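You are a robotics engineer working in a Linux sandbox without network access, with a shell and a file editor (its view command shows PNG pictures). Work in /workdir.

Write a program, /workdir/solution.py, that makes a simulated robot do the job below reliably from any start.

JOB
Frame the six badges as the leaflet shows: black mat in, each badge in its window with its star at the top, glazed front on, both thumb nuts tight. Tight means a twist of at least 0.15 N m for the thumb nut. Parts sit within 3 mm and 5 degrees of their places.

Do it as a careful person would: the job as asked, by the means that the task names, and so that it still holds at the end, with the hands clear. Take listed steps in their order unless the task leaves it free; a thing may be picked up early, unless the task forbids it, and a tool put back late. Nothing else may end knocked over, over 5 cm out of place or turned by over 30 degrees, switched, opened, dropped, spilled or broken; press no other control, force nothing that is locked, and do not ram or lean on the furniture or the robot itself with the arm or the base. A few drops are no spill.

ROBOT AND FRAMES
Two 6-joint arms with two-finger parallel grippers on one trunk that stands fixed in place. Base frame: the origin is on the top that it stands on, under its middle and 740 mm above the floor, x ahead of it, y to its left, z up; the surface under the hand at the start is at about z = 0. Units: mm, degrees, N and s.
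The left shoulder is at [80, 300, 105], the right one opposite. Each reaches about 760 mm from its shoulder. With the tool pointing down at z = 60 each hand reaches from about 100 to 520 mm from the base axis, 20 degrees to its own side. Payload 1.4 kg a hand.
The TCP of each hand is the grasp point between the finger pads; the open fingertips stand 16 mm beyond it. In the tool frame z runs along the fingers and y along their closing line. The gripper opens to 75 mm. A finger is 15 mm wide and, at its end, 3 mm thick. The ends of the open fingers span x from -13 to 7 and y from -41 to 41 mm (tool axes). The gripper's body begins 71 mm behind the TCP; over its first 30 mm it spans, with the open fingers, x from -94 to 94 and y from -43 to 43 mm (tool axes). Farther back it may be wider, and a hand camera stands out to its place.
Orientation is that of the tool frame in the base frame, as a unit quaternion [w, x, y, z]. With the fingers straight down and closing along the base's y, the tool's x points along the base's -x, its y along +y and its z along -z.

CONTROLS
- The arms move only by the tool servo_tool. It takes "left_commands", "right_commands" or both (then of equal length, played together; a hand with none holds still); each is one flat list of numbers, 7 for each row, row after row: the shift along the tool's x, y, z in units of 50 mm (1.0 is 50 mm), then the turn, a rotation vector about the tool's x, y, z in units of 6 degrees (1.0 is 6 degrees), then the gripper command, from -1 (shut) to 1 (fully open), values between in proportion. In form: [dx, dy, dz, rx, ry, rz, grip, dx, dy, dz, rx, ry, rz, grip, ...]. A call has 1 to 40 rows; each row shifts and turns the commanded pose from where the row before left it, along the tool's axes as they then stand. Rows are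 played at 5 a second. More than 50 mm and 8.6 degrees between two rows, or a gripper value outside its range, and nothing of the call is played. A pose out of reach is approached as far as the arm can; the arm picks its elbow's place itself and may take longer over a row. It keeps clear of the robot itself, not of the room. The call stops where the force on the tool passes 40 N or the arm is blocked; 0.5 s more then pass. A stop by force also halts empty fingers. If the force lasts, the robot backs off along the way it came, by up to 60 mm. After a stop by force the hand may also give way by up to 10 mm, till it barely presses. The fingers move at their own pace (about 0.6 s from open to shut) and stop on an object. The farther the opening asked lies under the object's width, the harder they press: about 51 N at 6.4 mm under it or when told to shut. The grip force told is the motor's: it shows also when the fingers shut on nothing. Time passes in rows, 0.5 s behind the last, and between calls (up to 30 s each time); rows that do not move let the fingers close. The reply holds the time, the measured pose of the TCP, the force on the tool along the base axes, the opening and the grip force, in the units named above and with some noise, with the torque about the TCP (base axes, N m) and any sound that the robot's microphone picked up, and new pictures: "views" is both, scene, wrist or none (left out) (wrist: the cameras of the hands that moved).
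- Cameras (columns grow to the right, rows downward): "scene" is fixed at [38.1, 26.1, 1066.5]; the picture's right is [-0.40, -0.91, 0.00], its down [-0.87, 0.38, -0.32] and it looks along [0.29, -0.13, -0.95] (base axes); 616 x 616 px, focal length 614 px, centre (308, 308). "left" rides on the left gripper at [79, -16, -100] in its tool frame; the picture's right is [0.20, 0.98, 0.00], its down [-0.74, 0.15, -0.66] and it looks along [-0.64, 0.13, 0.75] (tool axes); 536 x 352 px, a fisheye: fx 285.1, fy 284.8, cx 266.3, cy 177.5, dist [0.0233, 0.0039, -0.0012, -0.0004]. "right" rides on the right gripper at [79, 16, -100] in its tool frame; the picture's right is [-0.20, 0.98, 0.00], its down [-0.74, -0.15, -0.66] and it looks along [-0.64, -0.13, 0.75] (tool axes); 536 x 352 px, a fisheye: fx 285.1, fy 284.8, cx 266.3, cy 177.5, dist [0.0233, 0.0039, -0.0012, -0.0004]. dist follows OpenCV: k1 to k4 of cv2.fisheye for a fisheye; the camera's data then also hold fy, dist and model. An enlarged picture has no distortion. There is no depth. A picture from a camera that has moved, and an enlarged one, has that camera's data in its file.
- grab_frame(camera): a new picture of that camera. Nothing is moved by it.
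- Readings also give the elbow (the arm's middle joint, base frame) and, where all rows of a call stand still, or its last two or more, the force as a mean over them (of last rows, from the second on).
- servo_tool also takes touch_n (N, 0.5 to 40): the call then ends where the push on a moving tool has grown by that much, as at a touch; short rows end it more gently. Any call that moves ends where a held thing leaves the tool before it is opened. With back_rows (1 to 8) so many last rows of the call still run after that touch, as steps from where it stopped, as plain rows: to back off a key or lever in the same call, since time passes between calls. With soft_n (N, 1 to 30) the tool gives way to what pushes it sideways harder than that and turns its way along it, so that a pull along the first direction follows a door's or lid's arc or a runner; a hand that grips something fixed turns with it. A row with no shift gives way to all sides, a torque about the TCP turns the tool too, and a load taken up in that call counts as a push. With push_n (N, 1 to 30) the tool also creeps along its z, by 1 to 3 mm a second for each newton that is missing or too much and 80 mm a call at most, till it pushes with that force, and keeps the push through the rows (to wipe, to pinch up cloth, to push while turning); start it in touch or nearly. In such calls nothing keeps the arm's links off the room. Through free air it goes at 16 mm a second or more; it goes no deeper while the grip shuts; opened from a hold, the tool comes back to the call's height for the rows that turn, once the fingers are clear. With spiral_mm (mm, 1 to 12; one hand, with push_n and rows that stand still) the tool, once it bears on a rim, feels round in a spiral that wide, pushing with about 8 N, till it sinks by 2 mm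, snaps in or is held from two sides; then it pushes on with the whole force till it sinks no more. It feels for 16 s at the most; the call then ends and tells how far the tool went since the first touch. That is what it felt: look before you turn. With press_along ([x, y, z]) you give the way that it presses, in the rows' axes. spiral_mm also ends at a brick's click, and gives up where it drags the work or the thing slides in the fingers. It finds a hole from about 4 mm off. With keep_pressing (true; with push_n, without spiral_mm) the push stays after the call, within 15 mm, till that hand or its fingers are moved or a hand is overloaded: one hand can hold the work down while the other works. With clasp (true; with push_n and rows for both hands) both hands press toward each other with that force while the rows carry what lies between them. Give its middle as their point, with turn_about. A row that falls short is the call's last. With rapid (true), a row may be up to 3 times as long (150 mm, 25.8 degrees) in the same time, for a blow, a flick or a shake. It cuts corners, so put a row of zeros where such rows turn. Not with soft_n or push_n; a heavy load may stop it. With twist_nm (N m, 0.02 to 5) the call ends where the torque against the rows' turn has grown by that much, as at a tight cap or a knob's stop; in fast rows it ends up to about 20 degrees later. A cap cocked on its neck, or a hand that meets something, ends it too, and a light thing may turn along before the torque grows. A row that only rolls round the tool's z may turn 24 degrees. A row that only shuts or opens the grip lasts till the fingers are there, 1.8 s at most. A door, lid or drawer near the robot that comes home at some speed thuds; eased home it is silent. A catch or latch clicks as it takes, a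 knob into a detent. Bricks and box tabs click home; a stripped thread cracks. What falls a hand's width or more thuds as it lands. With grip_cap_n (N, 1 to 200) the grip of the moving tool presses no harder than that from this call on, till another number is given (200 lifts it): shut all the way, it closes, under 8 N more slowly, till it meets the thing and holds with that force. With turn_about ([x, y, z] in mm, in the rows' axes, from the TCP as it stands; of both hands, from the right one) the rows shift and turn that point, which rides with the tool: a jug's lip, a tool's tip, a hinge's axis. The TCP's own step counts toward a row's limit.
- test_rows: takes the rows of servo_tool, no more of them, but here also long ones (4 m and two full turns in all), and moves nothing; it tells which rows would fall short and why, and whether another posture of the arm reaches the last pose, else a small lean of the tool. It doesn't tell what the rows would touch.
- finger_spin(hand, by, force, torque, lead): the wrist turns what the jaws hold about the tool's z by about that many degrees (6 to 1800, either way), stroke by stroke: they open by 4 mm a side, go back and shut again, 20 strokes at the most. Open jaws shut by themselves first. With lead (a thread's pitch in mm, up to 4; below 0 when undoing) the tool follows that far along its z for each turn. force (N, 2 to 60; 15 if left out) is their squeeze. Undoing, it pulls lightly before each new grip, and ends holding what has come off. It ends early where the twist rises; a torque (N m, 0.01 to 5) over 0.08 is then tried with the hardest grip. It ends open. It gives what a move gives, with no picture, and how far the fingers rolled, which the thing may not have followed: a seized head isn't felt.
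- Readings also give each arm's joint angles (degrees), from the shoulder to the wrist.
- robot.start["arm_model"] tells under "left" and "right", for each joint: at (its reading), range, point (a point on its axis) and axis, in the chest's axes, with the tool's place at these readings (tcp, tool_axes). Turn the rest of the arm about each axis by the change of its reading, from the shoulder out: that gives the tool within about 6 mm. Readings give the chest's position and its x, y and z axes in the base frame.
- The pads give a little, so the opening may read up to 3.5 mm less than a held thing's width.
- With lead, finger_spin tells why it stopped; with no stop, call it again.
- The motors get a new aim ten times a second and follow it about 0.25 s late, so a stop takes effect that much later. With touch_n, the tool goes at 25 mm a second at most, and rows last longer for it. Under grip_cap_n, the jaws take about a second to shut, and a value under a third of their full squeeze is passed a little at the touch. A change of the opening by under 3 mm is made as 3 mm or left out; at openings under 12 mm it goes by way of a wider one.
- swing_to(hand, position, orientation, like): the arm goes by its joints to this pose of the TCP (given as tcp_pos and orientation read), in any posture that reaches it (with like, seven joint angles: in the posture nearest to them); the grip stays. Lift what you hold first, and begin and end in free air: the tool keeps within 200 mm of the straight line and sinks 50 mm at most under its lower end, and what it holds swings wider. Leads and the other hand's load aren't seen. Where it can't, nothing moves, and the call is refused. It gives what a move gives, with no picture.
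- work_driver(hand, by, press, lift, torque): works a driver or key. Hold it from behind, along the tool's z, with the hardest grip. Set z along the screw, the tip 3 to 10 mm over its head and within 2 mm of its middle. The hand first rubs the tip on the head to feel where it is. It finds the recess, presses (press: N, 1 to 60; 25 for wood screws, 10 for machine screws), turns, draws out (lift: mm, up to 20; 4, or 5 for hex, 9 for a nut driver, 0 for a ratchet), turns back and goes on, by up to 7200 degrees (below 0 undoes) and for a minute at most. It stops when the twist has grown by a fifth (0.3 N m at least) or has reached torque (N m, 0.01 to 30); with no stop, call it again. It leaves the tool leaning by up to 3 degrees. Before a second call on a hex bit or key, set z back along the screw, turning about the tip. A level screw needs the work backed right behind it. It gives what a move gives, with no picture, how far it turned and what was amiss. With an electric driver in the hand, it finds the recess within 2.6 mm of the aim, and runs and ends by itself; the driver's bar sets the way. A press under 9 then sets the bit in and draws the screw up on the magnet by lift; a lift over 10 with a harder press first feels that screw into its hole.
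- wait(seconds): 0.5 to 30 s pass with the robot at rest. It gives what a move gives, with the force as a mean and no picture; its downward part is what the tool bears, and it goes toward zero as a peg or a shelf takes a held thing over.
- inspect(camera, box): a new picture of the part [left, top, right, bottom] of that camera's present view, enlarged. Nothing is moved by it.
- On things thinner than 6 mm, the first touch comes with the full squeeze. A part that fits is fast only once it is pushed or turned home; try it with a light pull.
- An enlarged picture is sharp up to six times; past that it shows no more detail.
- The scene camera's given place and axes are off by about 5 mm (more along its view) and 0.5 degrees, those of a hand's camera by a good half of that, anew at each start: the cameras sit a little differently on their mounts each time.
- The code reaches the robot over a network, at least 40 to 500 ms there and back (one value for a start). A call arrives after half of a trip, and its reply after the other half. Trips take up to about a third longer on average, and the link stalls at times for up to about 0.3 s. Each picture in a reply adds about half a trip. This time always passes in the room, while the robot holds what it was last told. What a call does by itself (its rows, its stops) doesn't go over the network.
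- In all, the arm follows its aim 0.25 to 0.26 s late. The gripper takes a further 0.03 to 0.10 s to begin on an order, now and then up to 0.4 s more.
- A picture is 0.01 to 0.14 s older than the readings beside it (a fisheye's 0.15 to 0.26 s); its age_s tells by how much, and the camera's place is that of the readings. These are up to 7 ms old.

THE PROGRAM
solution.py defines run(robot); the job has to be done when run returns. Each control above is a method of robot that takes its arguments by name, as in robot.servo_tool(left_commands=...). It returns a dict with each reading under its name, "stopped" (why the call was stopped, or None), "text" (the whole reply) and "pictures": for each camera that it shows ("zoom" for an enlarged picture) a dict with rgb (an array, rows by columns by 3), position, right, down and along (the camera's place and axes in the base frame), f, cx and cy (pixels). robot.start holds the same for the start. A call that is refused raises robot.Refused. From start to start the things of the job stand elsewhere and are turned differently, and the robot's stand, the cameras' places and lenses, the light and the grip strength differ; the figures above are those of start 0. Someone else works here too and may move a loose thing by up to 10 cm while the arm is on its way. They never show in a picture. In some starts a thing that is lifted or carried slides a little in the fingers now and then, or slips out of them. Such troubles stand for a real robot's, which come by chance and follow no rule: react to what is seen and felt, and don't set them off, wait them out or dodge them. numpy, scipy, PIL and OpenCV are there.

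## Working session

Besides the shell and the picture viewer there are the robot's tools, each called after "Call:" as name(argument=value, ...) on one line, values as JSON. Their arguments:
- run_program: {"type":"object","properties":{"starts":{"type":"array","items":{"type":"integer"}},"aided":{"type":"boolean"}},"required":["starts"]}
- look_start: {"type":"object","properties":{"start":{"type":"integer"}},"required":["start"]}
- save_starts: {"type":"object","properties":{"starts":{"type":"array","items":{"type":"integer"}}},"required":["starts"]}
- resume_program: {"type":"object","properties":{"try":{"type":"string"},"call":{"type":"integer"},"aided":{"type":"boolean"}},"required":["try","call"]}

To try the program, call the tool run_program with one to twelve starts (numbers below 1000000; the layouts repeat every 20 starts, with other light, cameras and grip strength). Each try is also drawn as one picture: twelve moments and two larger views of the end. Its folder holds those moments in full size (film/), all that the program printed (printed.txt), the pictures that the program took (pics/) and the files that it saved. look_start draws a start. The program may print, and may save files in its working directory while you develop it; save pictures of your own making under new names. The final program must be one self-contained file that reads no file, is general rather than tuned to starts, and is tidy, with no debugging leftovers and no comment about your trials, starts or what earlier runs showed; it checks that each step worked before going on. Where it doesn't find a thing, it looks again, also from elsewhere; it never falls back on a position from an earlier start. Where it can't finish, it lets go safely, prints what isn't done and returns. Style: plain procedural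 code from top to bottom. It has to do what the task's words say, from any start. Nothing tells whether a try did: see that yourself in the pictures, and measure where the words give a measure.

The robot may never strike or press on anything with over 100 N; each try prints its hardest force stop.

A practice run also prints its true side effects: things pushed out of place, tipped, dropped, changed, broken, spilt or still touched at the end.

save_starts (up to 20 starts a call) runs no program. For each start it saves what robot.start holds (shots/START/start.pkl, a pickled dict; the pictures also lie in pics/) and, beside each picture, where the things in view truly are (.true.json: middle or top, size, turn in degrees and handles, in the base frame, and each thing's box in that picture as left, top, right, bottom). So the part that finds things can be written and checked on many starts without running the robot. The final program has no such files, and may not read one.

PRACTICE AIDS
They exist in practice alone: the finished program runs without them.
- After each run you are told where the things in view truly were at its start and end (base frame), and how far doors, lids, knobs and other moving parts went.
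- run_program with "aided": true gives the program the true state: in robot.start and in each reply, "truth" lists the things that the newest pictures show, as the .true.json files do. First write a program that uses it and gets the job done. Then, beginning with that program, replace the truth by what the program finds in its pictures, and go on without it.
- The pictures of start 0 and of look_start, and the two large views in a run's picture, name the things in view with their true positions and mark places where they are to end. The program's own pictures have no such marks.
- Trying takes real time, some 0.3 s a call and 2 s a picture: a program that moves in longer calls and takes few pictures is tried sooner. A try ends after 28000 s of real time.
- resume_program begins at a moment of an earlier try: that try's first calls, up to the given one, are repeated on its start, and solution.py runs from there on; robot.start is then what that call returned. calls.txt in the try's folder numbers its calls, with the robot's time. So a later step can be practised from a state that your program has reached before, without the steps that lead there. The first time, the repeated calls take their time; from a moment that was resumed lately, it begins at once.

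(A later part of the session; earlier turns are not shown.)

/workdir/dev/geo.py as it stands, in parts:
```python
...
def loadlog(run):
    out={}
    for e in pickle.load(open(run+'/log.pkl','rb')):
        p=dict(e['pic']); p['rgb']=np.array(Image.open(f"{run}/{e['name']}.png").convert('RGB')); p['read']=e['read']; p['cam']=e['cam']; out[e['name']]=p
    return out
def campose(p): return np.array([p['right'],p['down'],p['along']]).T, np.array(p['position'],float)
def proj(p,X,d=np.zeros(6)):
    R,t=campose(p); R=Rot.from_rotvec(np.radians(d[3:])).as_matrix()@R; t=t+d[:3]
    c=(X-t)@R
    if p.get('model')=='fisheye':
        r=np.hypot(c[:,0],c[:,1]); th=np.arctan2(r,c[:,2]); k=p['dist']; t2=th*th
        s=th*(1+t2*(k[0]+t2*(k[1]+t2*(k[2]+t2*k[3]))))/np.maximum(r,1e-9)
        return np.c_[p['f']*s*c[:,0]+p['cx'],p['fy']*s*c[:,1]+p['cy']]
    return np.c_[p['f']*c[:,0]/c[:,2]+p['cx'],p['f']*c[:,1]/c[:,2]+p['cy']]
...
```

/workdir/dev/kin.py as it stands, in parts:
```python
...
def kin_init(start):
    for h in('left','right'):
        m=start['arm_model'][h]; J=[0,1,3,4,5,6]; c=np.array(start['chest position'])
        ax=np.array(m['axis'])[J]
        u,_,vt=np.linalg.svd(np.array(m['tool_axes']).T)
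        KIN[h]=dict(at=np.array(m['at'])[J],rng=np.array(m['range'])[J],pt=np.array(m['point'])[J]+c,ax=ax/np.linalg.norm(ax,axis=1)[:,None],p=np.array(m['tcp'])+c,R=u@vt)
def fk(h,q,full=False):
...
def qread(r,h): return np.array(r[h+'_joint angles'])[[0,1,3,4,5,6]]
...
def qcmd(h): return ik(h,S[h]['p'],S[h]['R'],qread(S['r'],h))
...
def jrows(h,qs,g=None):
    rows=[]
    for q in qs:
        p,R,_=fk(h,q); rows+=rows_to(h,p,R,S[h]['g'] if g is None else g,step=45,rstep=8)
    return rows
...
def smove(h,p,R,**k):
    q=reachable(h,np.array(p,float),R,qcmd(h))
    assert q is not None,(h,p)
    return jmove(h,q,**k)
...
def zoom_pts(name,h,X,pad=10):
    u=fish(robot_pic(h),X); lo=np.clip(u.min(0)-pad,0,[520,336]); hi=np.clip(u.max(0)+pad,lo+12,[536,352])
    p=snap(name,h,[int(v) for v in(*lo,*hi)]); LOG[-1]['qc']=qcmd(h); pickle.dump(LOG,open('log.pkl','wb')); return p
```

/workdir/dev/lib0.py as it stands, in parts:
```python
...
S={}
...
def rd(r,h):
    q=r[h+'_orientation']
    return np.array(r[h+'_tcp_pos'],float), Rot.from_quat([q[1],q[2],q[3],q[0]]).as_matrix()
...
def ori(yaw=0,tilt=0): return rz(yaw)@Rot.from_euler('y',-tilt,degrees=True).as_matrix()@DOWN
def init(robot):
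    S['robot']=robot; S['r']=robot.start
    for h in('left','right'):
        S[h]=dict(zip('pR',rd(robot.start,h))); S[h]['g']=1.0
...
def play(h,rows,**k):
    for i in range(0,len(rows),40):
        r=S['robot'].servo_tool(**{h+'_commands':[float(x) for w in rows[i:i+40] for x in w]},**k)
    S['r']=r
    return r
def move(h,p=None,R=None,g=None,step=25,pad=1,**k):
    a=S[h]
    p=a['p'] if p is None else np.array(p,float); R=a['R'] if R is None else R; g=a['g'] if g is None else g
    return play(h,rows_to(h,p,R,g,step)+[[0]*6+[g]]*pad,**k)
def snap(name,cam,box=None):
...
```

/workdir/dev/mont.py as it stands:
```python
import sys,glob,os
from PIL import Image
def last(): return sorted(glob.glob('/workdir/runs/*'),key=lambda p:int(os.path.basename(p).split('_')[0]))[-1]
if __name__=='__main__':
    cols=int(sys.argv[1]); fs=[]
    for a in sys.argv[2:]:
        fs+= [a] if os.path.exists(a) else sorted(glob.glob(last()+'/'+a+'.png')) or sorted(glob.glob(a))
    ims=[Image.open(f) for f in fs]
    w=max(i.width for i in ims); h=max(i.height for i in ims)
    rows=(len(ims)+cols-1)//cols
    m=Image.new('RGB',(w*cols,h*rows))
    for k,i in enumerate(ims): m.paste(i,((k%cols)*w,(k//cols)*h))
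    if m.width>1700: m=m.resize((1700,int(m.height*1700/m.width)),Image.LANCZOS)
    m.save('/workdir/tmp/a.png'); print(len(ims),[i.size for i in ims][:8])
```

```bash
cd /workdir
cat > dev/e5.py <<'EOF'
def run(robot):
    init(robot); kin_init(robot.start); t0=time.time()
    np.set_printoptions(linewidth=200,suppress=True,precision=2)
    rng=np.random.default_rng(1); h='right'
    smove(h,[300,-60,110],ori(45,5)); smove(h,[300,-60,80],ori(45,5)); q0=qcmd(h); p0,R0,J=fk(h,q0)
    down=np.linalg.solve(J,[0,0,-1,0,0,0]); print('down/mm',down); sg=np.where(abs(down)>.03,np.sign(down),1)
    db=np.array([.5,1.8,1.3,1.3,1.3,1.3])
    def trial(name,fn,n=8):
        E=[];Q=[]
        for k in range(n):
            q=q0+np.linalg.solve(J,np.r_[rng.uniform(-2,2,3),rng.uniform(-.4,.4,3)])
            r=play(h,jrows(h,fn(q))); p,R=rd(r,h); pc,Rc,_=fk(h,q)
            E.append(np.r_[p-pc,np.degrees(Rot.from_matrix(R@Rc.T).as_rotvec())]); Q.append(np.linalg.solve(J,E[-1]))
        r2=robot.wait(seconds=2)
        print(f'{name:10s} mean',np.mean(E,0),'sd',np.std(E,0),'| q mean',np.mean(Q,0),'sd',np.std(Q,0),'creep',np.array(r2[h+'_tcp_pos'])-p)
    back=-sg*(2*db+1)
    for n in(2,5,12):
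        trial(f'ramp{n}',lambda q:[q+back/2,q+back,q+back]+[q+back*(1-(i+1)/n) for i in range(n)]+[q])
    trial('ease',lambda q:[q+back/2,q+back,q+back]+[q+back*f for f in(.4,.25,.15,.08,.03,0,0)])
    trial('relax',lambda q:[q+back/2,q+back,q+back]+[q+back*f+sg*db for f in(.6,.4,.25,.1,0,0)]+[q,q])
    for n,rep,a0,a1 in((16,1,1.6,.5),(30,1,1.6,.5),(16,2,1.4,.5),(12,1,2.,.4)):
        trial(f'dith{n}x{rep}',lambda q:[q+sg*db*a*(-1)**i for i,a in enumerate(np.linspace(a0,a1,n)) for _ in range(rep)]+[q,q])
    print('real',time.time()-t0)
EOF
cat dev/lib0.py dev/kin.py dev/e5.py > solution.py
```

```text
(no output)
```

Call:
run_program(starts=[0,6,10])

```text
start 0: the program ran to its end; ended at 356 s after 83 calls; force stops 0; side effects: none; picture: runs/007_start0/film.png
truly, at the start (base frame, mm): window mat middle [459.0, -252.0, 21.0], turned -90.0 degrees; glazed front middle [439.0, 268.0, 27.0], turned -90.0 degrees; red souvenir badge middle [275.0, -252.0, 20.0], turned -55.0 degrees; yellow souvenir badge middle [345.0, -322.0, 20.0], turned -140.0 degrees; green souvenir badge middle [275.0, -182.0, 20.0], turned -70.0 degrees; blue souvenir badge middle [345.0, -182.0, 20.0], turned -115.0 degrees; purple souvenir badge middle [275.0, -322.0, 20.0], turned -30.0 degrees; orange souvenir badge middle [345.0, -252.0, 20.0], turned -130.0 degrees; thumb nut middle [292.0, 225.0, 16.0], turned -90.0 degrees; thumb nut middle [292.0, 305.0, 16.0], turned -90.0 degrees; badge frame work board middle [387.0, 10.0, 10.0], turned -90.0 degrees; shadow box middle [342.0, 10.0, 30.0], turned -90.0 degrees; badge frame leaflet middle [647.0, 21.0, 133.0], turned -89.0 degrees
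truly, at the end (base frame, mm): window mat middle [459.0, -252.0, 21.0], turned -90.0 degrees; glazed front middle [439.0, 268.0, 27.0], turned -90.0 degrees; red souvenir badge middle [275.0, -252.0, 20.0], turned -55.0 degrees; yellow souvenir badge middle [345.0, -322.0, 20.0], turned -140.0 degrees; green souvenir badge middle [275.0, -182.0, 20.0], turned -70.0 degrees; blue souvenir badge middle [345.0, -182.0, 20.0], turned -115.0 degrees; orange souvenir badge middle [345.0, -252.0, 20.0], turned -130.0 degrees; thumb nut middle [292.0, 225.0, 16.0], turned -90.0 degrees; thumb nut middle [292.0, 305.0, 16.0], turned -90.0 degrees; shadow box middle [342.0, 10.0, 30.0], turned -90.0 degrees; badge frame work board middle [387.0, 10.0, 10.0], turned -90.0 degrees; badge frame leaflet middle [647.0, 21.0, 133.0], turned -89.0 degrees
down/mm [-0.    0.03  0.19 -0.22 -0.   -0.  ]
ramp2      mean [-0.06 -1.31  8.39  1.08  0.22  0.55] sd [1.15 0.93 0.27 0.1  0.1  0.05] | q mean [-0.52 -1.01 -0.59  1.   -1.01 -0.98] sd [0.2  0.21 0.26 0.14 0.11 0.17] creep [ 0.   0.3 -0.3]
ramp5      mean [ 0.66 -0.02  9.41  1.29  0.14  0.55] sd [0.52 0.73 0.48 0.15 0.1  0.17] | q mean [-0.5  -0.93 -0.96  1.07 -1.1  -0.95] sd [0.12 0.15 0.22 0.19 0.09 0.14] creep [-0.3  0.  -0.4]
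ramp12     mean [ 0.55 -0.31  9.91  1.27  0.04  0.58] sd [0.69 0.35 0.58 0.16 0.12 0.13] | q mean [-0.47 -1.05 -0.91  1.09 -1.01 -0.97] sd [0.14 0.14 0.18 0.06 0.17 0.09] creep [-0.2  0.  -0.4]
ease       mean [ 1.01 -0.27  9.86  1.31  0.09  0.55] sd [0.26 0.55 0.78 0.15 0.14 0.09] | q mean [-0.55 -0.97 -1.01  1.11 -1.08 -1.01] sd [0.06 0.16 0.18 0.14 0.06 0.11] creep [-0.4 -0.2 -1.1]
relax      mean [-0.3  -1.67 -4.94 -0.76  0.68 -0.32] sd [0.4  0.44 0.45 0.06 0.09 0.12] | q mean [-0.15  0.79  0.14  0.09  0.07  0.17] sd [0.08 0.11 0.14 0.12 0.06 0.13] creep [0.1 0.1 0.1]
dith16x1   mean [-0.07 -0.89 -2.71 -0.39  0.34 -0.04] sd [0.61 0.74 0.77 0.08 0.1  0.18] | q mean [-0.08  0.41  0.1   0.    0.03 -0.04] sd [0.11 0.23 0.18 0.13 0.08 0.12] creep [0.  0.  0.1]
dith30x1   mean [-0.06 -1.49 -2.86 -0.43  0.35 -0.05] sd [0.68 0.69 0.71 0.09 0.1  0.16] | q mean [-0.14  0.36  0.22 -0.02  0.05 -0.09] sd [0.1  0.16 0.27 0.16 0.04 0.13] creep [0.1 0.1 0.1]
dith16x2   mean [ 0.58 -0.4  -2.51 -0.36  0.36 -0.01] sd [0.38 0.64 1.1  0.12 0.12 0.11] | q mean [-0.11  0.57 -0.16  0.09 -0.01 -0.1 ] sd [0.08 0.18 0.12 0.12 0.07 0.12] creep [ 0.  -0.1  0. ]
dith12x1   mean [ 0.74 -0.34 -1.16 -0.29  0.27  0.  ] sd [0.46 0.26 1.18 0.11 0.06 0.14] | q mean [-0.11  0.47 -0.34  0.27  0.   -0.12] sd [0.06 0.15 0.18 0.22 0.06 0.1 ] creep [0.1 0.1 0.1]
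real 330.2181239128113

start 6: the program ran to its end; ended at 333 s after 83 calls; force stops 0; side effects: none; picture: runs/007_start6/film.png
truly, at the start (base frame, mm): window mat middle [459.0, -252.0, 21.0], turned -90.0 degrees; glazed front middle [439.0, 268.0, 27.0], turned -90.0 degrees; red souvenir badge middle [275.0, -252.0, 20.0], turned -55.0 degrees; yellow souvenir badge middle [345.0, -322.0, 20.0], turned -140.0 degrees; green souvenir badge middle [275.0, -182.0, 20.0], turned -70.0 degrees; blue souvenir badge middle [345.0, -182.0, 20.0], turned -115.0 degrees; purple souvenir badge middle [275.0, -322.0, 20.0], turned -30.0 degrees; orange souvenir badge middle [345.0, -252.0, 20.0], turned -130.0 degrees; thumb nut middle [292.0, 225.0, 16.0], turned -90.0 degrees; thumb nut middle [292.0, 305.0, 16.0], turned -90.0 degrees; badge frame work board middle [387.0, 10.0, 10.0], turned -90.0 degrees; shadow box middle [342.0, 10.0, 30.0], turned -90.0 degrees; badge frame leaflet middle [642.0, 10.0, 133.0], turned -90.0 degrees
truly, at the end (base frame, mm): window mat middle [459.0, -252.0, 21.0], turned -90.0 degrees; glazed front middle [439.0, 268.0, 27.0], turned -90.0 degrees; red souvenir badge middle [275.0, -252.0, 20.0], turned -55.0 degrees; yellow souvenir badge middle [345.0, -322.0, 20.0], turned -140.0 degrees; green souvenir badge middle [275.0, -182.0, 20.0], turned -70.0 degrees; blue souvenir badge middle [345.0, -182.0, 20.0], turned -115.0 degrees; purple souvenir badge middle [275.0, -322.0, 20.0], turned -30.0 degrees; orange souvenir badge middle [345.0, -252.0, 20.0], turned -130.0 degrees; thumb nut middle [292.0, 225.0, 16.0], turned -90.0 degrees; thumb nut middle [292.0, 305.0, 16.0], turned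 -90.0 degrees; shadow box middle [342.0, 10.0, 30.0], turned -90.0 degrees; badge frame work board middle [387.0, 10.0, 10.0], turned -90.0 degrees; badge frame leaflet middle [642.0, 10.0, 133.0], turned -90.0 degrees
down/mm [-0.    0.03  0.19 -0.22 -0.   -0.  ]
ramp2      mean [-0.5  -0.56  9.11  1.31  0.25  0.73] sd [0.47 0.44 0.49 0.11 0.14 0.16] | q mean [-0.46 -1.12 -0.63  0.99 -1.21 -1.09] sd [0.09 0.12 0.24 0.19 0.15 0.16] creep [ 0.3  0.  -0.3]
ramp5      mean [-0.08  0.02  9.81  1.4   0.02  0.76] sd [0.28 0.23 0.91 0.12 0.11 0.13] | q mean [-0.39 -1.19 -0.7   0.92 -1.1  -1.06] sd [0.06 0.11 0.14 0.15 0.05 0.1 ] creep [-0.1 -0.1 -0.3]
ramp12     mean [ 0.33 -0.05 10.64  1.67 -0.17  0.48] sd [0.36 0.23 0.31 0.09 0.07 0.09] | q mean [-0.49 -1.47 -0.54  0.71 -1.14 -0.87] sd [0.06 0.09 0.09 0.08 0.07 0.09] creep [-0.5  0.  -1.4]
ease       mean [ 0.5   0.26 10.96  1.65 -0.14  0.58] sd [0.48 0.24 0.28 0.16 0.09 0.09] | q mean [-0.47 -1.38 -0.74  0.85 -1.16 -0.96] sd [0.07 0.12 0.14 0.16 0.1  0.1 ] creep [-0.3  0.  -0.3]
relax      mean [-0.98 -1.34 -4.14 -0.56  0.59 -0.23] sd [0.31 0.42 0.35 0.11 0.1  0.1 ] | q mean [-0.07  0.52  0.31 -0.01 -0.01  0.17] sd [0.06 0.13 0.16 0.12 0.09 0.14] creep [0.1 0.4 0.2]
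dith16x1   mean [ 0.06 -1.13 -1.11 -0.13  0.11 -0.18] sd [0.45 0.65 0.5  0.08 0.1  0.07] | q mean [-0.14  0.03  0.24 -0.09  0.02  0.04] sd [0.08 0.11 0.22 0.15 0.08 0.06] creep [0.1 0.1 0.1]
dith30x1   mean [ 0.37 -1.5  -2.52 -0.2   0.21 -0.03] sd [0.37 0.41 0.97 0.16 0.09 0.05] | q mean [-0.21  0.17  0.38 -0.25 -0.02 -0.18] sd [0.09 0.21 0.17 0.1  0.07 0.09] creep [0.1 0.1 0.1]
dith16x2   mean [ 1.5  -1.05 -2.23 -0.15  0.27 -0.06] sd [0.38 0.54 0.48 0.11 0.1  0.08] | q mean [-0.33  0.41 -0.03 -0.09 -0.11 -0.25] sd [0.04 0.11 0.15 0.09 0.06 0.08] creep [0.1 0.1 0.1]
dith12x1   mean [ 1.29 -1.14 -1.15 -0.04  0.2   0.02] sd [0.5  0.38 0.53 0.05 0.09 0.08] | q mean [-0.32  0.22 -0.02 -0.02 -0.14 -0.32] sd [0.06 0.07 0.19 0.12 0.06 0.06] creep [0. 0. 0.]
real 327.483496427536

start 10: the program ran to its end; ended at 325 s after 83 calls; force stops 0; side effects: none; picture: runs/007_start10/film.png
truly, at the start (base frame, mm): window mat middle [459.0, -252.0, 21.0], turned -90.0 degrees; glazed front middle [439.0, 268.0, 27.0], turned -90.0 degrees; red souvenir badge middle [275.0, -252.0, 20.0], turned -55.0 degrees; yellow souvenir badge middle [345.0, -322.0, 20.0], turned -140.0 degrees; green souvenir badge middle [275.0, -182.0, 20.0], turned -70.0 degrees; blue souvenir badge middle [345.0, -182.0, 20.0], turned -115.0 degrees; purple souvenir badge middle [275.0, -322.0, 20.0], turned -30.0 degrees; orange souvenir badge middle [345.0, -252.0, 20.0], turned -130.0 degrees; thumb nut middle [292.0, 225.0, 16.0], turned -90.0 degrees; thumb nut middle [292.0, 305.0, 16.0], turned -90.0 degrees; badge frame work board middle [387.0, 10.0, 10.0], turned -90.0 degrees; shadow box middle [342.0, 10.0, 30.0], turned -90.0 degrees; badge frame leaflet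 middle [642.0, 10.0, 133.0], turned -90.0 degrees
truly, at the end (base frame, mm): window mat middle [459.0, -252.0, 21.0], turned -90.0 degrees; glazed front middle [439.0, 268.0, 27.0], turned -90.0 degrees; red souvenir badge middle [275.0, -252.0, 20.0], turned -55.0 degrees; yellow souvenir badge middle [345.0, -322.0, 20.0], turned -140.0 degrees; green souvenir badge middle [275.0, -182.0, 20.0], turned -70.0 degrees; blue souvenir badge middle [345.0, -182.0, 20.0], turned -115.0 degrees; purple souvenir badge middle [275.0, -322.0, 20.0], turned -30.0 degrees; orange souvenir badge middle [345.0, -252.0, 20.0], turned -130.0 degrees; thumb nut middle [292.0, 225.0, 16.0], turned -90.0 degrees; thumb nut middle [292.0, 305.0, 16.0], turned -90.0 degrees; shadow box middle [342.0, 10.0, 30.0], turned -90.0 degrees; badge frame work board middle [387.0, 10.0, 10.0], turned -90.0 degrees; badge frame leaflet middle [642.0, 10.0, 133.0], turned -90.0 degrees
down/mm [-0.    0.03  0.19 -0.22  0.    0.  ]
ramp2      mean [-1.39  1.21  9.13  1.13  0.52  0.65] sd [0.69 0.86 0.64 0.09 0.1  0.14] | q mean [-0.2  -0.68 -1.2   1.45 -1.23 -0.74] sd [0.1  0.25 0.32 0.17 0.11 0.18] creep [ 0.2  0.3 -0.3]
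ramp5      mean [-0.71  0.35 10.29  1.34  0.28  0.58] sd [0.75 0.27 0.79 0.12 0.14 0.1 ] | q mean [-0.36 -1.04 -1.    1.29 -1.22 -0.84] sd [0.13 0.15 0.21 0.25 0.1  0.11] creep [ 0.   0.1 -0.4]
ramp12     mean [-0.41  0.29 11.2   1.45  0.07  0.42] sd [0.49 0.37 0.77 0.11 0.14 0.14] | q mean [-0.38 -1.24 -0.95  1.22 -1.14 -0.7 ] sd [0.07 0.2  0.23 0.19 0.06 0.12] creep [-0.2 -0.1 -0.4]
ease       mean [-0.27  0.18 10.79  1.53  0.26  0.43] sd [0.53 0.52 0.71 0.11 0.15 0.12] | q mean [-0.5  -1.15 -0.98  1.23 -1.34 -0.81] sd [0.08 0.14 0.21 0.16 0.05 0.15] creep [-0.5  0.3 -0.5]
relax      mean [-1.83 -1.09 -3.86 -0.55  0.8  -0.38] sd [0.41 0.52 0.62 0.06 0.08 0.03] | q mean [-0.03  0.55  0.22  0.19 -0.15  0.36] sd [0.1  0.07 0.23 0.16 0.09 0.1 ] creep [0.1 0.1 0.1]
dith16x1   mean [ 0.12 -0.21 -1.29 -0.24  0.24 -0.1 ] sd [0.5  0.92 1.23 0.23 0.15 0.11] | q mean [-0.04  0.34 -0.14  0.13  0.    0.06] sd [0.1  0.19 0.3  0.19 0.16 0.09] creep [0.  0.  0.1]
dith30x1   mean [-0.13 -0.57 -2.47 -0.29  0.28 -0.01] sd [0.69 0.41 0.81 0.13 0.14 0.1 ] | q mean [-0.05  0.34  0.13 -0.07  0.01 -0.04] sd [0.1  0.18 0.19 0.15 0.06 0.15] creep [0.1 0.1 0.1]
dith16x2   mean [ 0.89  0.51 -2.78 -0.36  0.26 -0.05] sd [0.65 0.65 0.87 0.1  0.12 0.12] | q mean [-0.01  0.71 -0.3   0.02  0.07  0.03] sd [0.06 0.2  0.26 0.11 0.05 0.1 ] creep [ 0.  -0.1  0.1]
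dith12x1   mean [ 0.78 -0.11 -0.57 -0.23  0.13  0.02] sd [0.64 0.69 1.21 0.12 0.15 0.12] | q mean [-0.06  0.36 -0.34  0.23  0.07 -0.09] sd [0.08 0.24 0.28 0.23 0.06 0.12] creep [0. 0. 0.]
real 295.4172556400299
```

```bash
cd /workdir
cat > dev/e6.py <<'EOF'
import os
def run(robot):
    init(robot); kin_init(robot.start); t0=time.time()
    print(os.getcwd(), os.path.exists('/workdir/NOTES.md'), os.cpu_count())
    smove('left',[330,200,130],ori(-45,20)); smove('left',[330,95,130],ori(-90,40))
    smove('right',[330,-10,100],ori(0,0))
    move('right',g=-1,pad=3)
    zoom_pts('side_shut','left',np.array([[330,-10,70],[330,-10,130],[300,-10,100],[360,-10,100]]),0)
    zoom_pts('own_shut','right',np.array([[330,-10,70],[330,-10,130],[330,-30,100],[330,10,100]]),0)
    smove('right',[330,-10,100],ori(90,0)); move('right',g=-.6,pad=3)
    zoom_pts('front_shut','left',np.array([[330,-10,70],[330,-10,130],[300,-10,100],[360,-10,100]]),0)
    smove('left',[330,200,130],ori(-45,20));smove('left',[330,330,130],ori(0,0))
    for h,sg in(('right',-1),('left',1)):
        smove(h,[290,10,75],ori(-sg*30,0))
        for g in(1,.2,-.4):
            move(h,g=g,pad=3); snap(f'{h}_g{g}',h,[170,100,370,190]); print(h,g,S['r'][h+'_finger_gap'])
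        smove(h,[300,sg*330,120],ori(0,0))
    print('real',time.time()-t0)
EOF
cat dev/lib0.py dev/kin.py dev/e6.py > solution.py
```

```text
(no output)
```

Call:
run_program(starts=[0,6])

```text
start 0: the program ran to its end; ended at 57 s after 27 calls; force stops 0; side effects: none; picture: runs/008_start0/film.png
truly, at the start (base frame, mm): window mat middle [459.0, -252.0, 21.0], turned -90.0 degrees; glazed front middle [439.0, 268.0, 27.0], turned -90.0 degrees; red souvenir badge middle [275.0, -252.0, 20.0], turned -55.0 degrees; yellow souvenir badge middle [345.0, -322.0, 20.0], turned -140.0 degrees; green souvenir badge middle [275.0, -182.0, 20.0], turned -70.0 degrees; blue souvenir badge middle [345.0, -182.0, 20.0], turned -115.0 degrees; purple souvenir badge middle [275.0, -322.0, 20.0], turned -30.0 degrees; orange souvenir badge middle [345.0, -252.0, 20.0], turned -130.0 degrees; thumb nut middle [292.0, 225.0, 16.0], turned -90.0 degrees; thumb nut middle [292.0, 305.0, 16.0], turned -90.0 degrees; badge frame work board middle [387.0, 10.0, 10.0], turned -90.0 degrees; shadow box middle [342.0, 10.0, 30.0], turned -90.0 degrees; badge frame leaflet middle [647.0, 21.0, 133.0], turned -89.0 degrees
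truly, at the end (base frame, mm): window mat middle [459.0, -252.0, 21.0], turned -90.0 degrees; glazed front middle [439.0, 268.0, 27.0], turned -90.0 degrees; red souvenir badge middle [275.0, -252.0, 20.0], turned -55.0 degrees; yellow souvenir badge middle [345.0, -322.0, 20.0], turned -140.0 degrees; green souvenir badge middle [275.0, -182.0, 20.0], turned -70.0 degrees; blue souvenir badge middle [345.0, -182.0, 20.0], turned -115.0 degrees; purple souvenir badge middle [275.0, -322.0, 20.0], turned -30.0 degrees; orange souvenir badge middle [345.0, -252.0, 20.0], turned -130.0 degrees; thumb nut middle [292.0, 225.0, 16.0], turned -90.0 degrees; thumb nut middle [292.0, 305.0, 16.0], turned -90.0 degrees; shadow box middle [342.0, 10.0, 30.0], turned -90.0 degrees; badge frame work board middle [387.0, 10.0, 10.0], turned -90.0 degrees
/workdir/runs/008_start0 True 2
right 1 74.5
right 0.2 44.6
right -0.4 22.7
left 1 74.9
left 0.2 45.0
left -0.4 23.0
real 72.13884830474854

start 6: the program ran to its end; ended at 48 s after 27 calls; force stops 0; side effects: none; picture: runs/008_start6/film.png
truly, at the start (base frame, mm): window mat middle [459.0, -252.0, 21.0], turned -90.0 degrees; glazed front middle [439.0, 268.0, 27.0], turned -90.0 degrees; red souvenir badge middle [275.0, -252.0, 20.0], turned -55.0 degrees; yellow souvenir badge middle [345.0, -322.0, 20.0], turned -140.0 degrees; green souvenir badge middle [275.0, -182.0, 20.0], turned -70.0 degrees; blue souvenir badge middle [345.0, -182.0, 20.0], turned -115.0 degrees; purple souvenir badge middle [275.0, -322.0, 20.0], turned -30.0 degrees; orange souvenir badge middle [345.0, -252.0, 20.0], turned -130.0 degrees; thumb nut middle [292.0, 225.0, 16.0], turned -90.0 degrees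; thumb nut middle [292.0, 305.0, 16.0], turned -90.0 degrees; badge frame work board middle [387.0, 10.0, 10.0], turned -90.0 degrees; shadow box middle [342.0, 10.0, 30.0], turned -90.0 degrees; badge frame leaflet middle [642.0, 10.0, 133.0], turned -90.0 degrees
truly, at the end (base frame, mm): window mat middle [459.0, -252.0, 21.0], turned -90.0 degrees; glazed front middle [439.0, 268.0, 27.0], turned -90.0 degrees; red souvenir badge middle [275.0, -252.0, 20.0], turned -55.0 degrees; yellow souvenir badge middle [345.0, -322.0, 20.0], turned -140.0 degrees; green souvenir badge middle [275.0, -182.0, 20.0], turned -70.0 degrees; blue souvenir badge middle [345.0, -182.0, 20.0], turned -115.0 degrees; orange souvenir badge middle [345.0, -252.0, 20.0], turned -130.0 degrees; thumb nut middle [292.0, 225.0, 16.0], turned -90.0 degrees; thumb nut middle [292.0, 305.0, 16.0], turned -90.0 degrees; shadow box middle [342.0, 10.0, 30.0], turned -90.0 degrees; badge frame work board middle [387.0, 10.0, 10.0], turned -90.0 degrees
/workdir/runs/008_start6 True 2
right 1 74.9
right 0.2 45.0
right -0.4 22.9
left 1 74.9
left 0.2 45.0
left -0.4 22.9
real 63.40227913856506
```

```bash
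cd /workdir; python3 dev/mont.py 3 runs/008_start0/{side_shut,front_shut,own_shut,right_g1,right_g0.2,left_g1}.png
```

```text
6 [(536, 536), (536, 536), (536, 536), (536, 536), (536, 536), (536, 536)]
```

View /workdir/tmp/a.png

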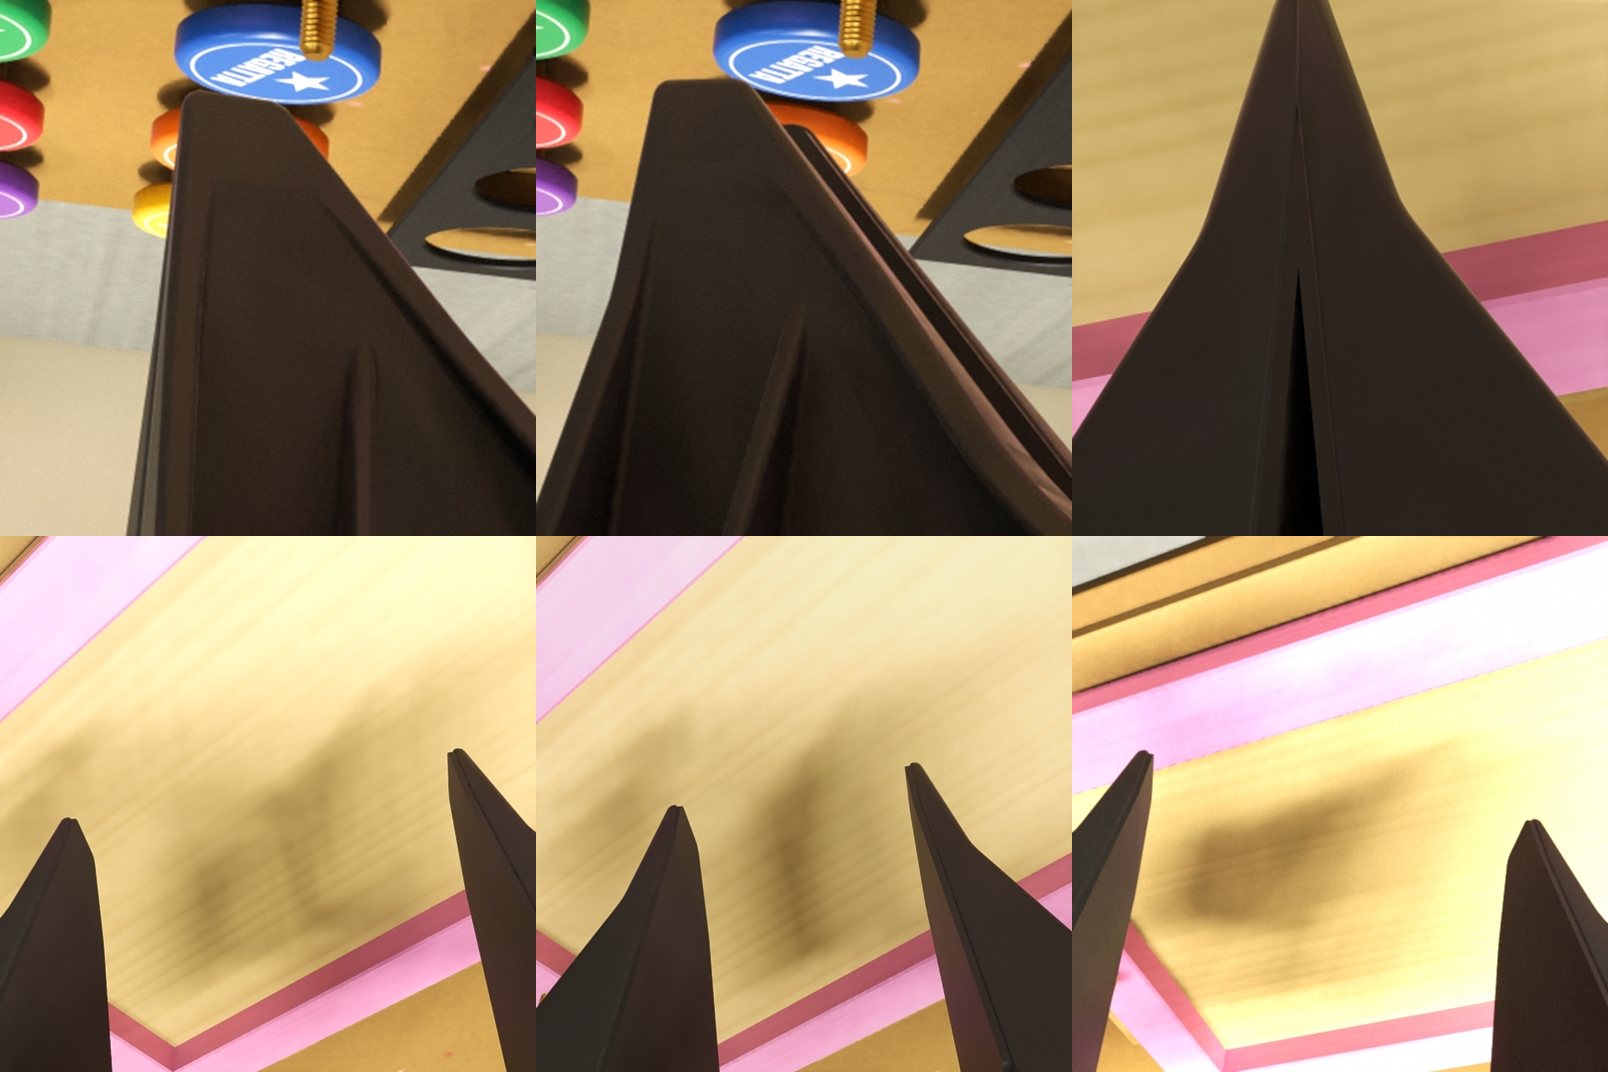

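```bash
cd /workdir; cat > dev/f1.py <<'EOF'
import sys; sys.path.insert(0,'dev')
from geo import *
exec(open('dev/lib0.py').read())
np.set_printoptions(linewidth=200,suppress=True,precision=2)
def tips(p,h):
    r=p['read']; t,R=rd(r,h); gap=r[h+'_finger_gap']; out=[]
    br=p['rgb'].astype(np.float32)[...,:2].mean(2); Rc,tc=campose(p)
    for s in(-1,1):
        a=np.array([6.7,s*(gap/2+1.3),15.]); cam=R.T@(tc-t); ray=(a-cam)/np.linalg.norm(a-cam)
        up=np.cross([0,1,0],ray); up/=np.linalg.norm(up)
        g=np.arange(-12,12.01,.1); U,V=np.meshgrid(g,g)
        X=a+U[...,None]*np.array([0,1,0])+V[...,None]*up
        uv=proj(p,X.reshape(-1,3)@R.T+t).reshape(len(g),len(g),2).astype(np.float32)
        im=cv2.remap(br,uv[...,0],uv[...,1],cv2.INTER_LINEAR,borderMode=cv2.BORDER_REPLICATE)
        thr=(np.percentile(im,3)+np.percentile(im,60))/2; m=(im<thr)
        top=np.where(m.sum(1)>=5)[0].max(); band=m[top-14:top-4]
        out.append(np.r_[(a+np.array([0,1,0])*(U[:10][band].mean())+up*g[top])])
    A=np.vstack([np.eye(3)-np.outer(v,v)/(v@v) for v in np.array(out)-cam]); 
    b=np.concatenate([A[3*i:3*i+3]@np.array([6.7,s*(gap/2+1.3),15.]) for i,s in enumerate((-1,1))])
    c=np.linalg.lstsq(A,b,rcond=None)[0]
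    return c-cam,cam
if __name__=='__main__':
  for s in(0,6):
    L=loadlog(f'runs/008_start{s}')
    for h in('right','left'):
        for g in(1,.2,-.4): print(s,h,g,*tips(L[f'{h}_g{g}'],h))
EOF
python3 dev/f1.py
```

```text
0 right 1 [ 0.72 -1.03 -2.77] [  79.97   16.97 -101.12]
0 right 0.2 [ 0.5  -1.17 -2.32] [  79.87   17.01 -101.22]
0 right -0.4 [ 0.01 -1.18 -1.72] [  79.92   16.78 -101.18]
0 left 1 [-9.62  1.83  5.37] [ 77.46 -15.95 -99.82]
0 left 0.2 [ 2.36 -2.75 -3.62] [ 77.65 -16.27 -99.63]
0 left -0.4 [ 1.77 -2.63 -2.56] [ 77.82 -16.05 -99.63]
6 right 1 [3.08 1.28 0.96] [  78.41   16.85 -100.86]
6 right 0.2 [2.89 1.17 1.34] [  78.25   17.01 -100.86]
6 right -0.4 [1.9  1.03 2.76] [  78.31   16.78 -100.92]
6 left 1 [ 1.92 -1.28 -3.18] [  78.15  -16.99 -100.09]
6 left 0.2 [ 1.76 -1.2  -2.93] [ 77.97 -17.18 -99.97]
6 left -0.4 [ 0.64 -1.31 -1.7 ] [ 78.26 -16.89 -99.72]
```

```bash
cd /workdir
cat > dev/k2.py <<'EOF'
import sys; sys.path.insert(0,'dev')
from c1 import *
exec(open('dev/lib0.py').read()); exec(open('dev/kin.py').read())
out=pickle.load(open('tmp/cal.pkl','rb'))
np.set_printoptions(linewidth=200,suppress=True,precision=2)
for s in(0,6,10):
  kin_init(pickle.load(open(f'shots/{s}/start.pkl','rb')))
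  for h in('right','left'):
    T=[];D=[]
    for (ss,k),o in out.items():
        if ss!=s or not k.startswith(h): continue
        r=o['pic']['read']; q=qread(r,h); p,R,J=fk(h,q)
        T.append(J[:3].T@np.array(r[h+'_ft_force'])*180/np.pi/1000+J[3:].T@np.array(r[h+'_torque'])); D.append(np.radians(q-o['qc']))
    T=np.array(T);D=np.array(D)
    fit=[np.polyfit(D[:,j],T[:,j],1) for j in range(6)]
    print(s,h,'kp',np.array(fit)[:,0],'icpt',np.array(fit)[:,1],'res',np.array([np.std(T[:,j]-np.polyval(fit[j],D[:,j])) for j in range(6)]),'lag lo/hi',np.degrees(np.percentile(D,[15,85],axis=0)).ravel())
EOF
python3 dev/k2.py; python3 - <<'EOF'
from PIL import Image
import numpy as np,json,cv2,sys
sys.path.insert(0,'/workdir/dev')
from geo import *
L=loadlog('/workdir/runs/005_start9'); x=pickle.load(open('/workdir/tmp/cam9.pkl','rb'))
p=L['bad']; ims=[]
g=np.arange(-25,25,.2)+.1; U,V=np.meshgrid(g,-g)
for c,yaw in(((275,-102),-55),((345,-172),-140),((275,-32),-70),((345,-32),-115),((275,-172),-30),((345,-102),-130)):
    a=np.radians(yaw); X=np.c_[c[0]+U.ravel()*np.cos(a)-V.ravel()*np.sin(a),c[1]+U.ravel()*np.sin(a)+V.ravel()*np.cos(a),np.full(U.size,24)]
    uv=proj(p,X,x[:6]).reshape(*U.shape,2).astype(np.float32); ims.append(cv2.remap(p['rgb'],uv[...,0],uv[...,1],cv2.INTER_CUBIC))
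Image.fromarray(np.hstack(ims)).save('/workdir/tmp/a.png')
for im in ims:
    w=im.min(2).astype(float); m=(w>(np.percentile(w,20)+w.max())/2)&(np.hypot(U,V)<16)
    n,lab,st,cen=cv2.connectedComponentsWithStats(m.astype(np.uint8)); k=lab[int((25-8)/.2),125]; s=lab==k
    r=np.hypot(U,V); prof=[w[(r>=a)&(r<a+.2)].mean() for a in np.arange(16,20,.2)]
    print('star',U[s].mean().round(2),V[s].mean().round(2),'R',np.hypot(U[s]-U[s].mean(),V[s]-V[s].mean()).max().round(2),'area',round(s.sum()*.04,1),'text v',V[m&~s].min().round(1),V[m&~s].max().round(1),'ring',np.round(16.1+.2*np.argmax(prof),2),np.median(im[(r>14)&(r<16)],0))
EOF
```

```text
0 right kp [ 14.91 -12.77  83.11 -21.54   6.15  -0.19] icpt [0.01 0.07 0.49 0.14 0.01 0.01] res [0.2  0.57 0.65 1.12 0.09 0.11] lag lo/hi [-0.47 -1.11 -1.01 -0.88 -0.87 -1.17  0.21  1.99  1.13  1.17  0.95  1.32]
0 left kp [ 13.71 -28.03  71.31  -7.29   5.71  -5.45] icpt [-0.12  0.19 -0.22  0.09 -0.01  0.06] res [0.2  0.29 0.67 1.45 0.11 0.15] lag lo/hi [-0.21 -1.81 -1.14 -1.26 -0.96 -1.17  0.3   1.73  1.99  0.75  1.06  0.93]
6 right kp [ 34.01 -11.53  78.54 -20.89   5.35  -0.47] icpt [-0.05 -0.16 -0.14 -0.07  0.03  0.01] res [0.14 0.62 0.68 1.05 0.1  0.1 ] lag lo/hi [-0.36 -1.47 -0.68 -1.09 -1.09 -1.12  0.24  1.63  1.39  0.96  1.22  1.22]
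6 left kp [ 31.09 -24.37  82.32 -18.8    1.1   -6.11] icpt [-0.09  0.25 -0.5   0.   -0.05  0.07] res [0.23 0.29 0.4  1.4  0.14 0.13] lag lo/hi [-0.3  -1.7  -0.87 -1.48 -1.12 -1.24  0.44  1.87  1.79  1.14  1.29  0.97]
10 right kp [ 15.35  -8.45  83.3  -11.27   4.62  -1.22] icpt [-0.06  0.09 -0.04  0.02  0.02  0.02] res [0.2  0.61 0.59 1.05 0.09 0.11] lag lo/hi [-0.3  -1.37 -0.62 -1.28 -1.11 -0.79  0.27  1.68  1.01  1.09  1.18  1.26]
10 left kp [ 14.07 -28.06  74.96   3.29   4.7   -5.58] icpt [-0.06  0.18 -0.36  0.05 -0.03  0.1 ] res [0.25 0.33 0.59 1.44 0.11 0.14] lag lo/hi [-0.26 -1.51 -0.98 -1.36 -0.82 -1.22  0.46  1.74  1.88  1.16  0.95  1.14]
star 0.02 7.76 R 6.54 area 56.6 text v -7.9 -0.1 ring 17.9 [201.  38.  44.]
star -0.64 7.34 R 6.62 area 58.2 text v -8.3 -0.5 ring 17.9 [203. 163.  10.]
star -0.22 7.82 R 6.72 area 57.2 text v -7.9 -0.1 ring 17.7 [ 34. 145.  75.]
star -0.65 7.52 R 6.62 area 57.2 text v -8.1 -0.5 ring 17.5 [ 35.  84. 172.]
star 0.36 7.57 R 6.73 area 57.6 text v -8.1 -0.5 ring 17.9 [101.  53. 147.]
star -0.67 7.37 R 6.47 area 57.5 text v -8.3 -0.7 ring 17.9 [210. 108.  20.]
```

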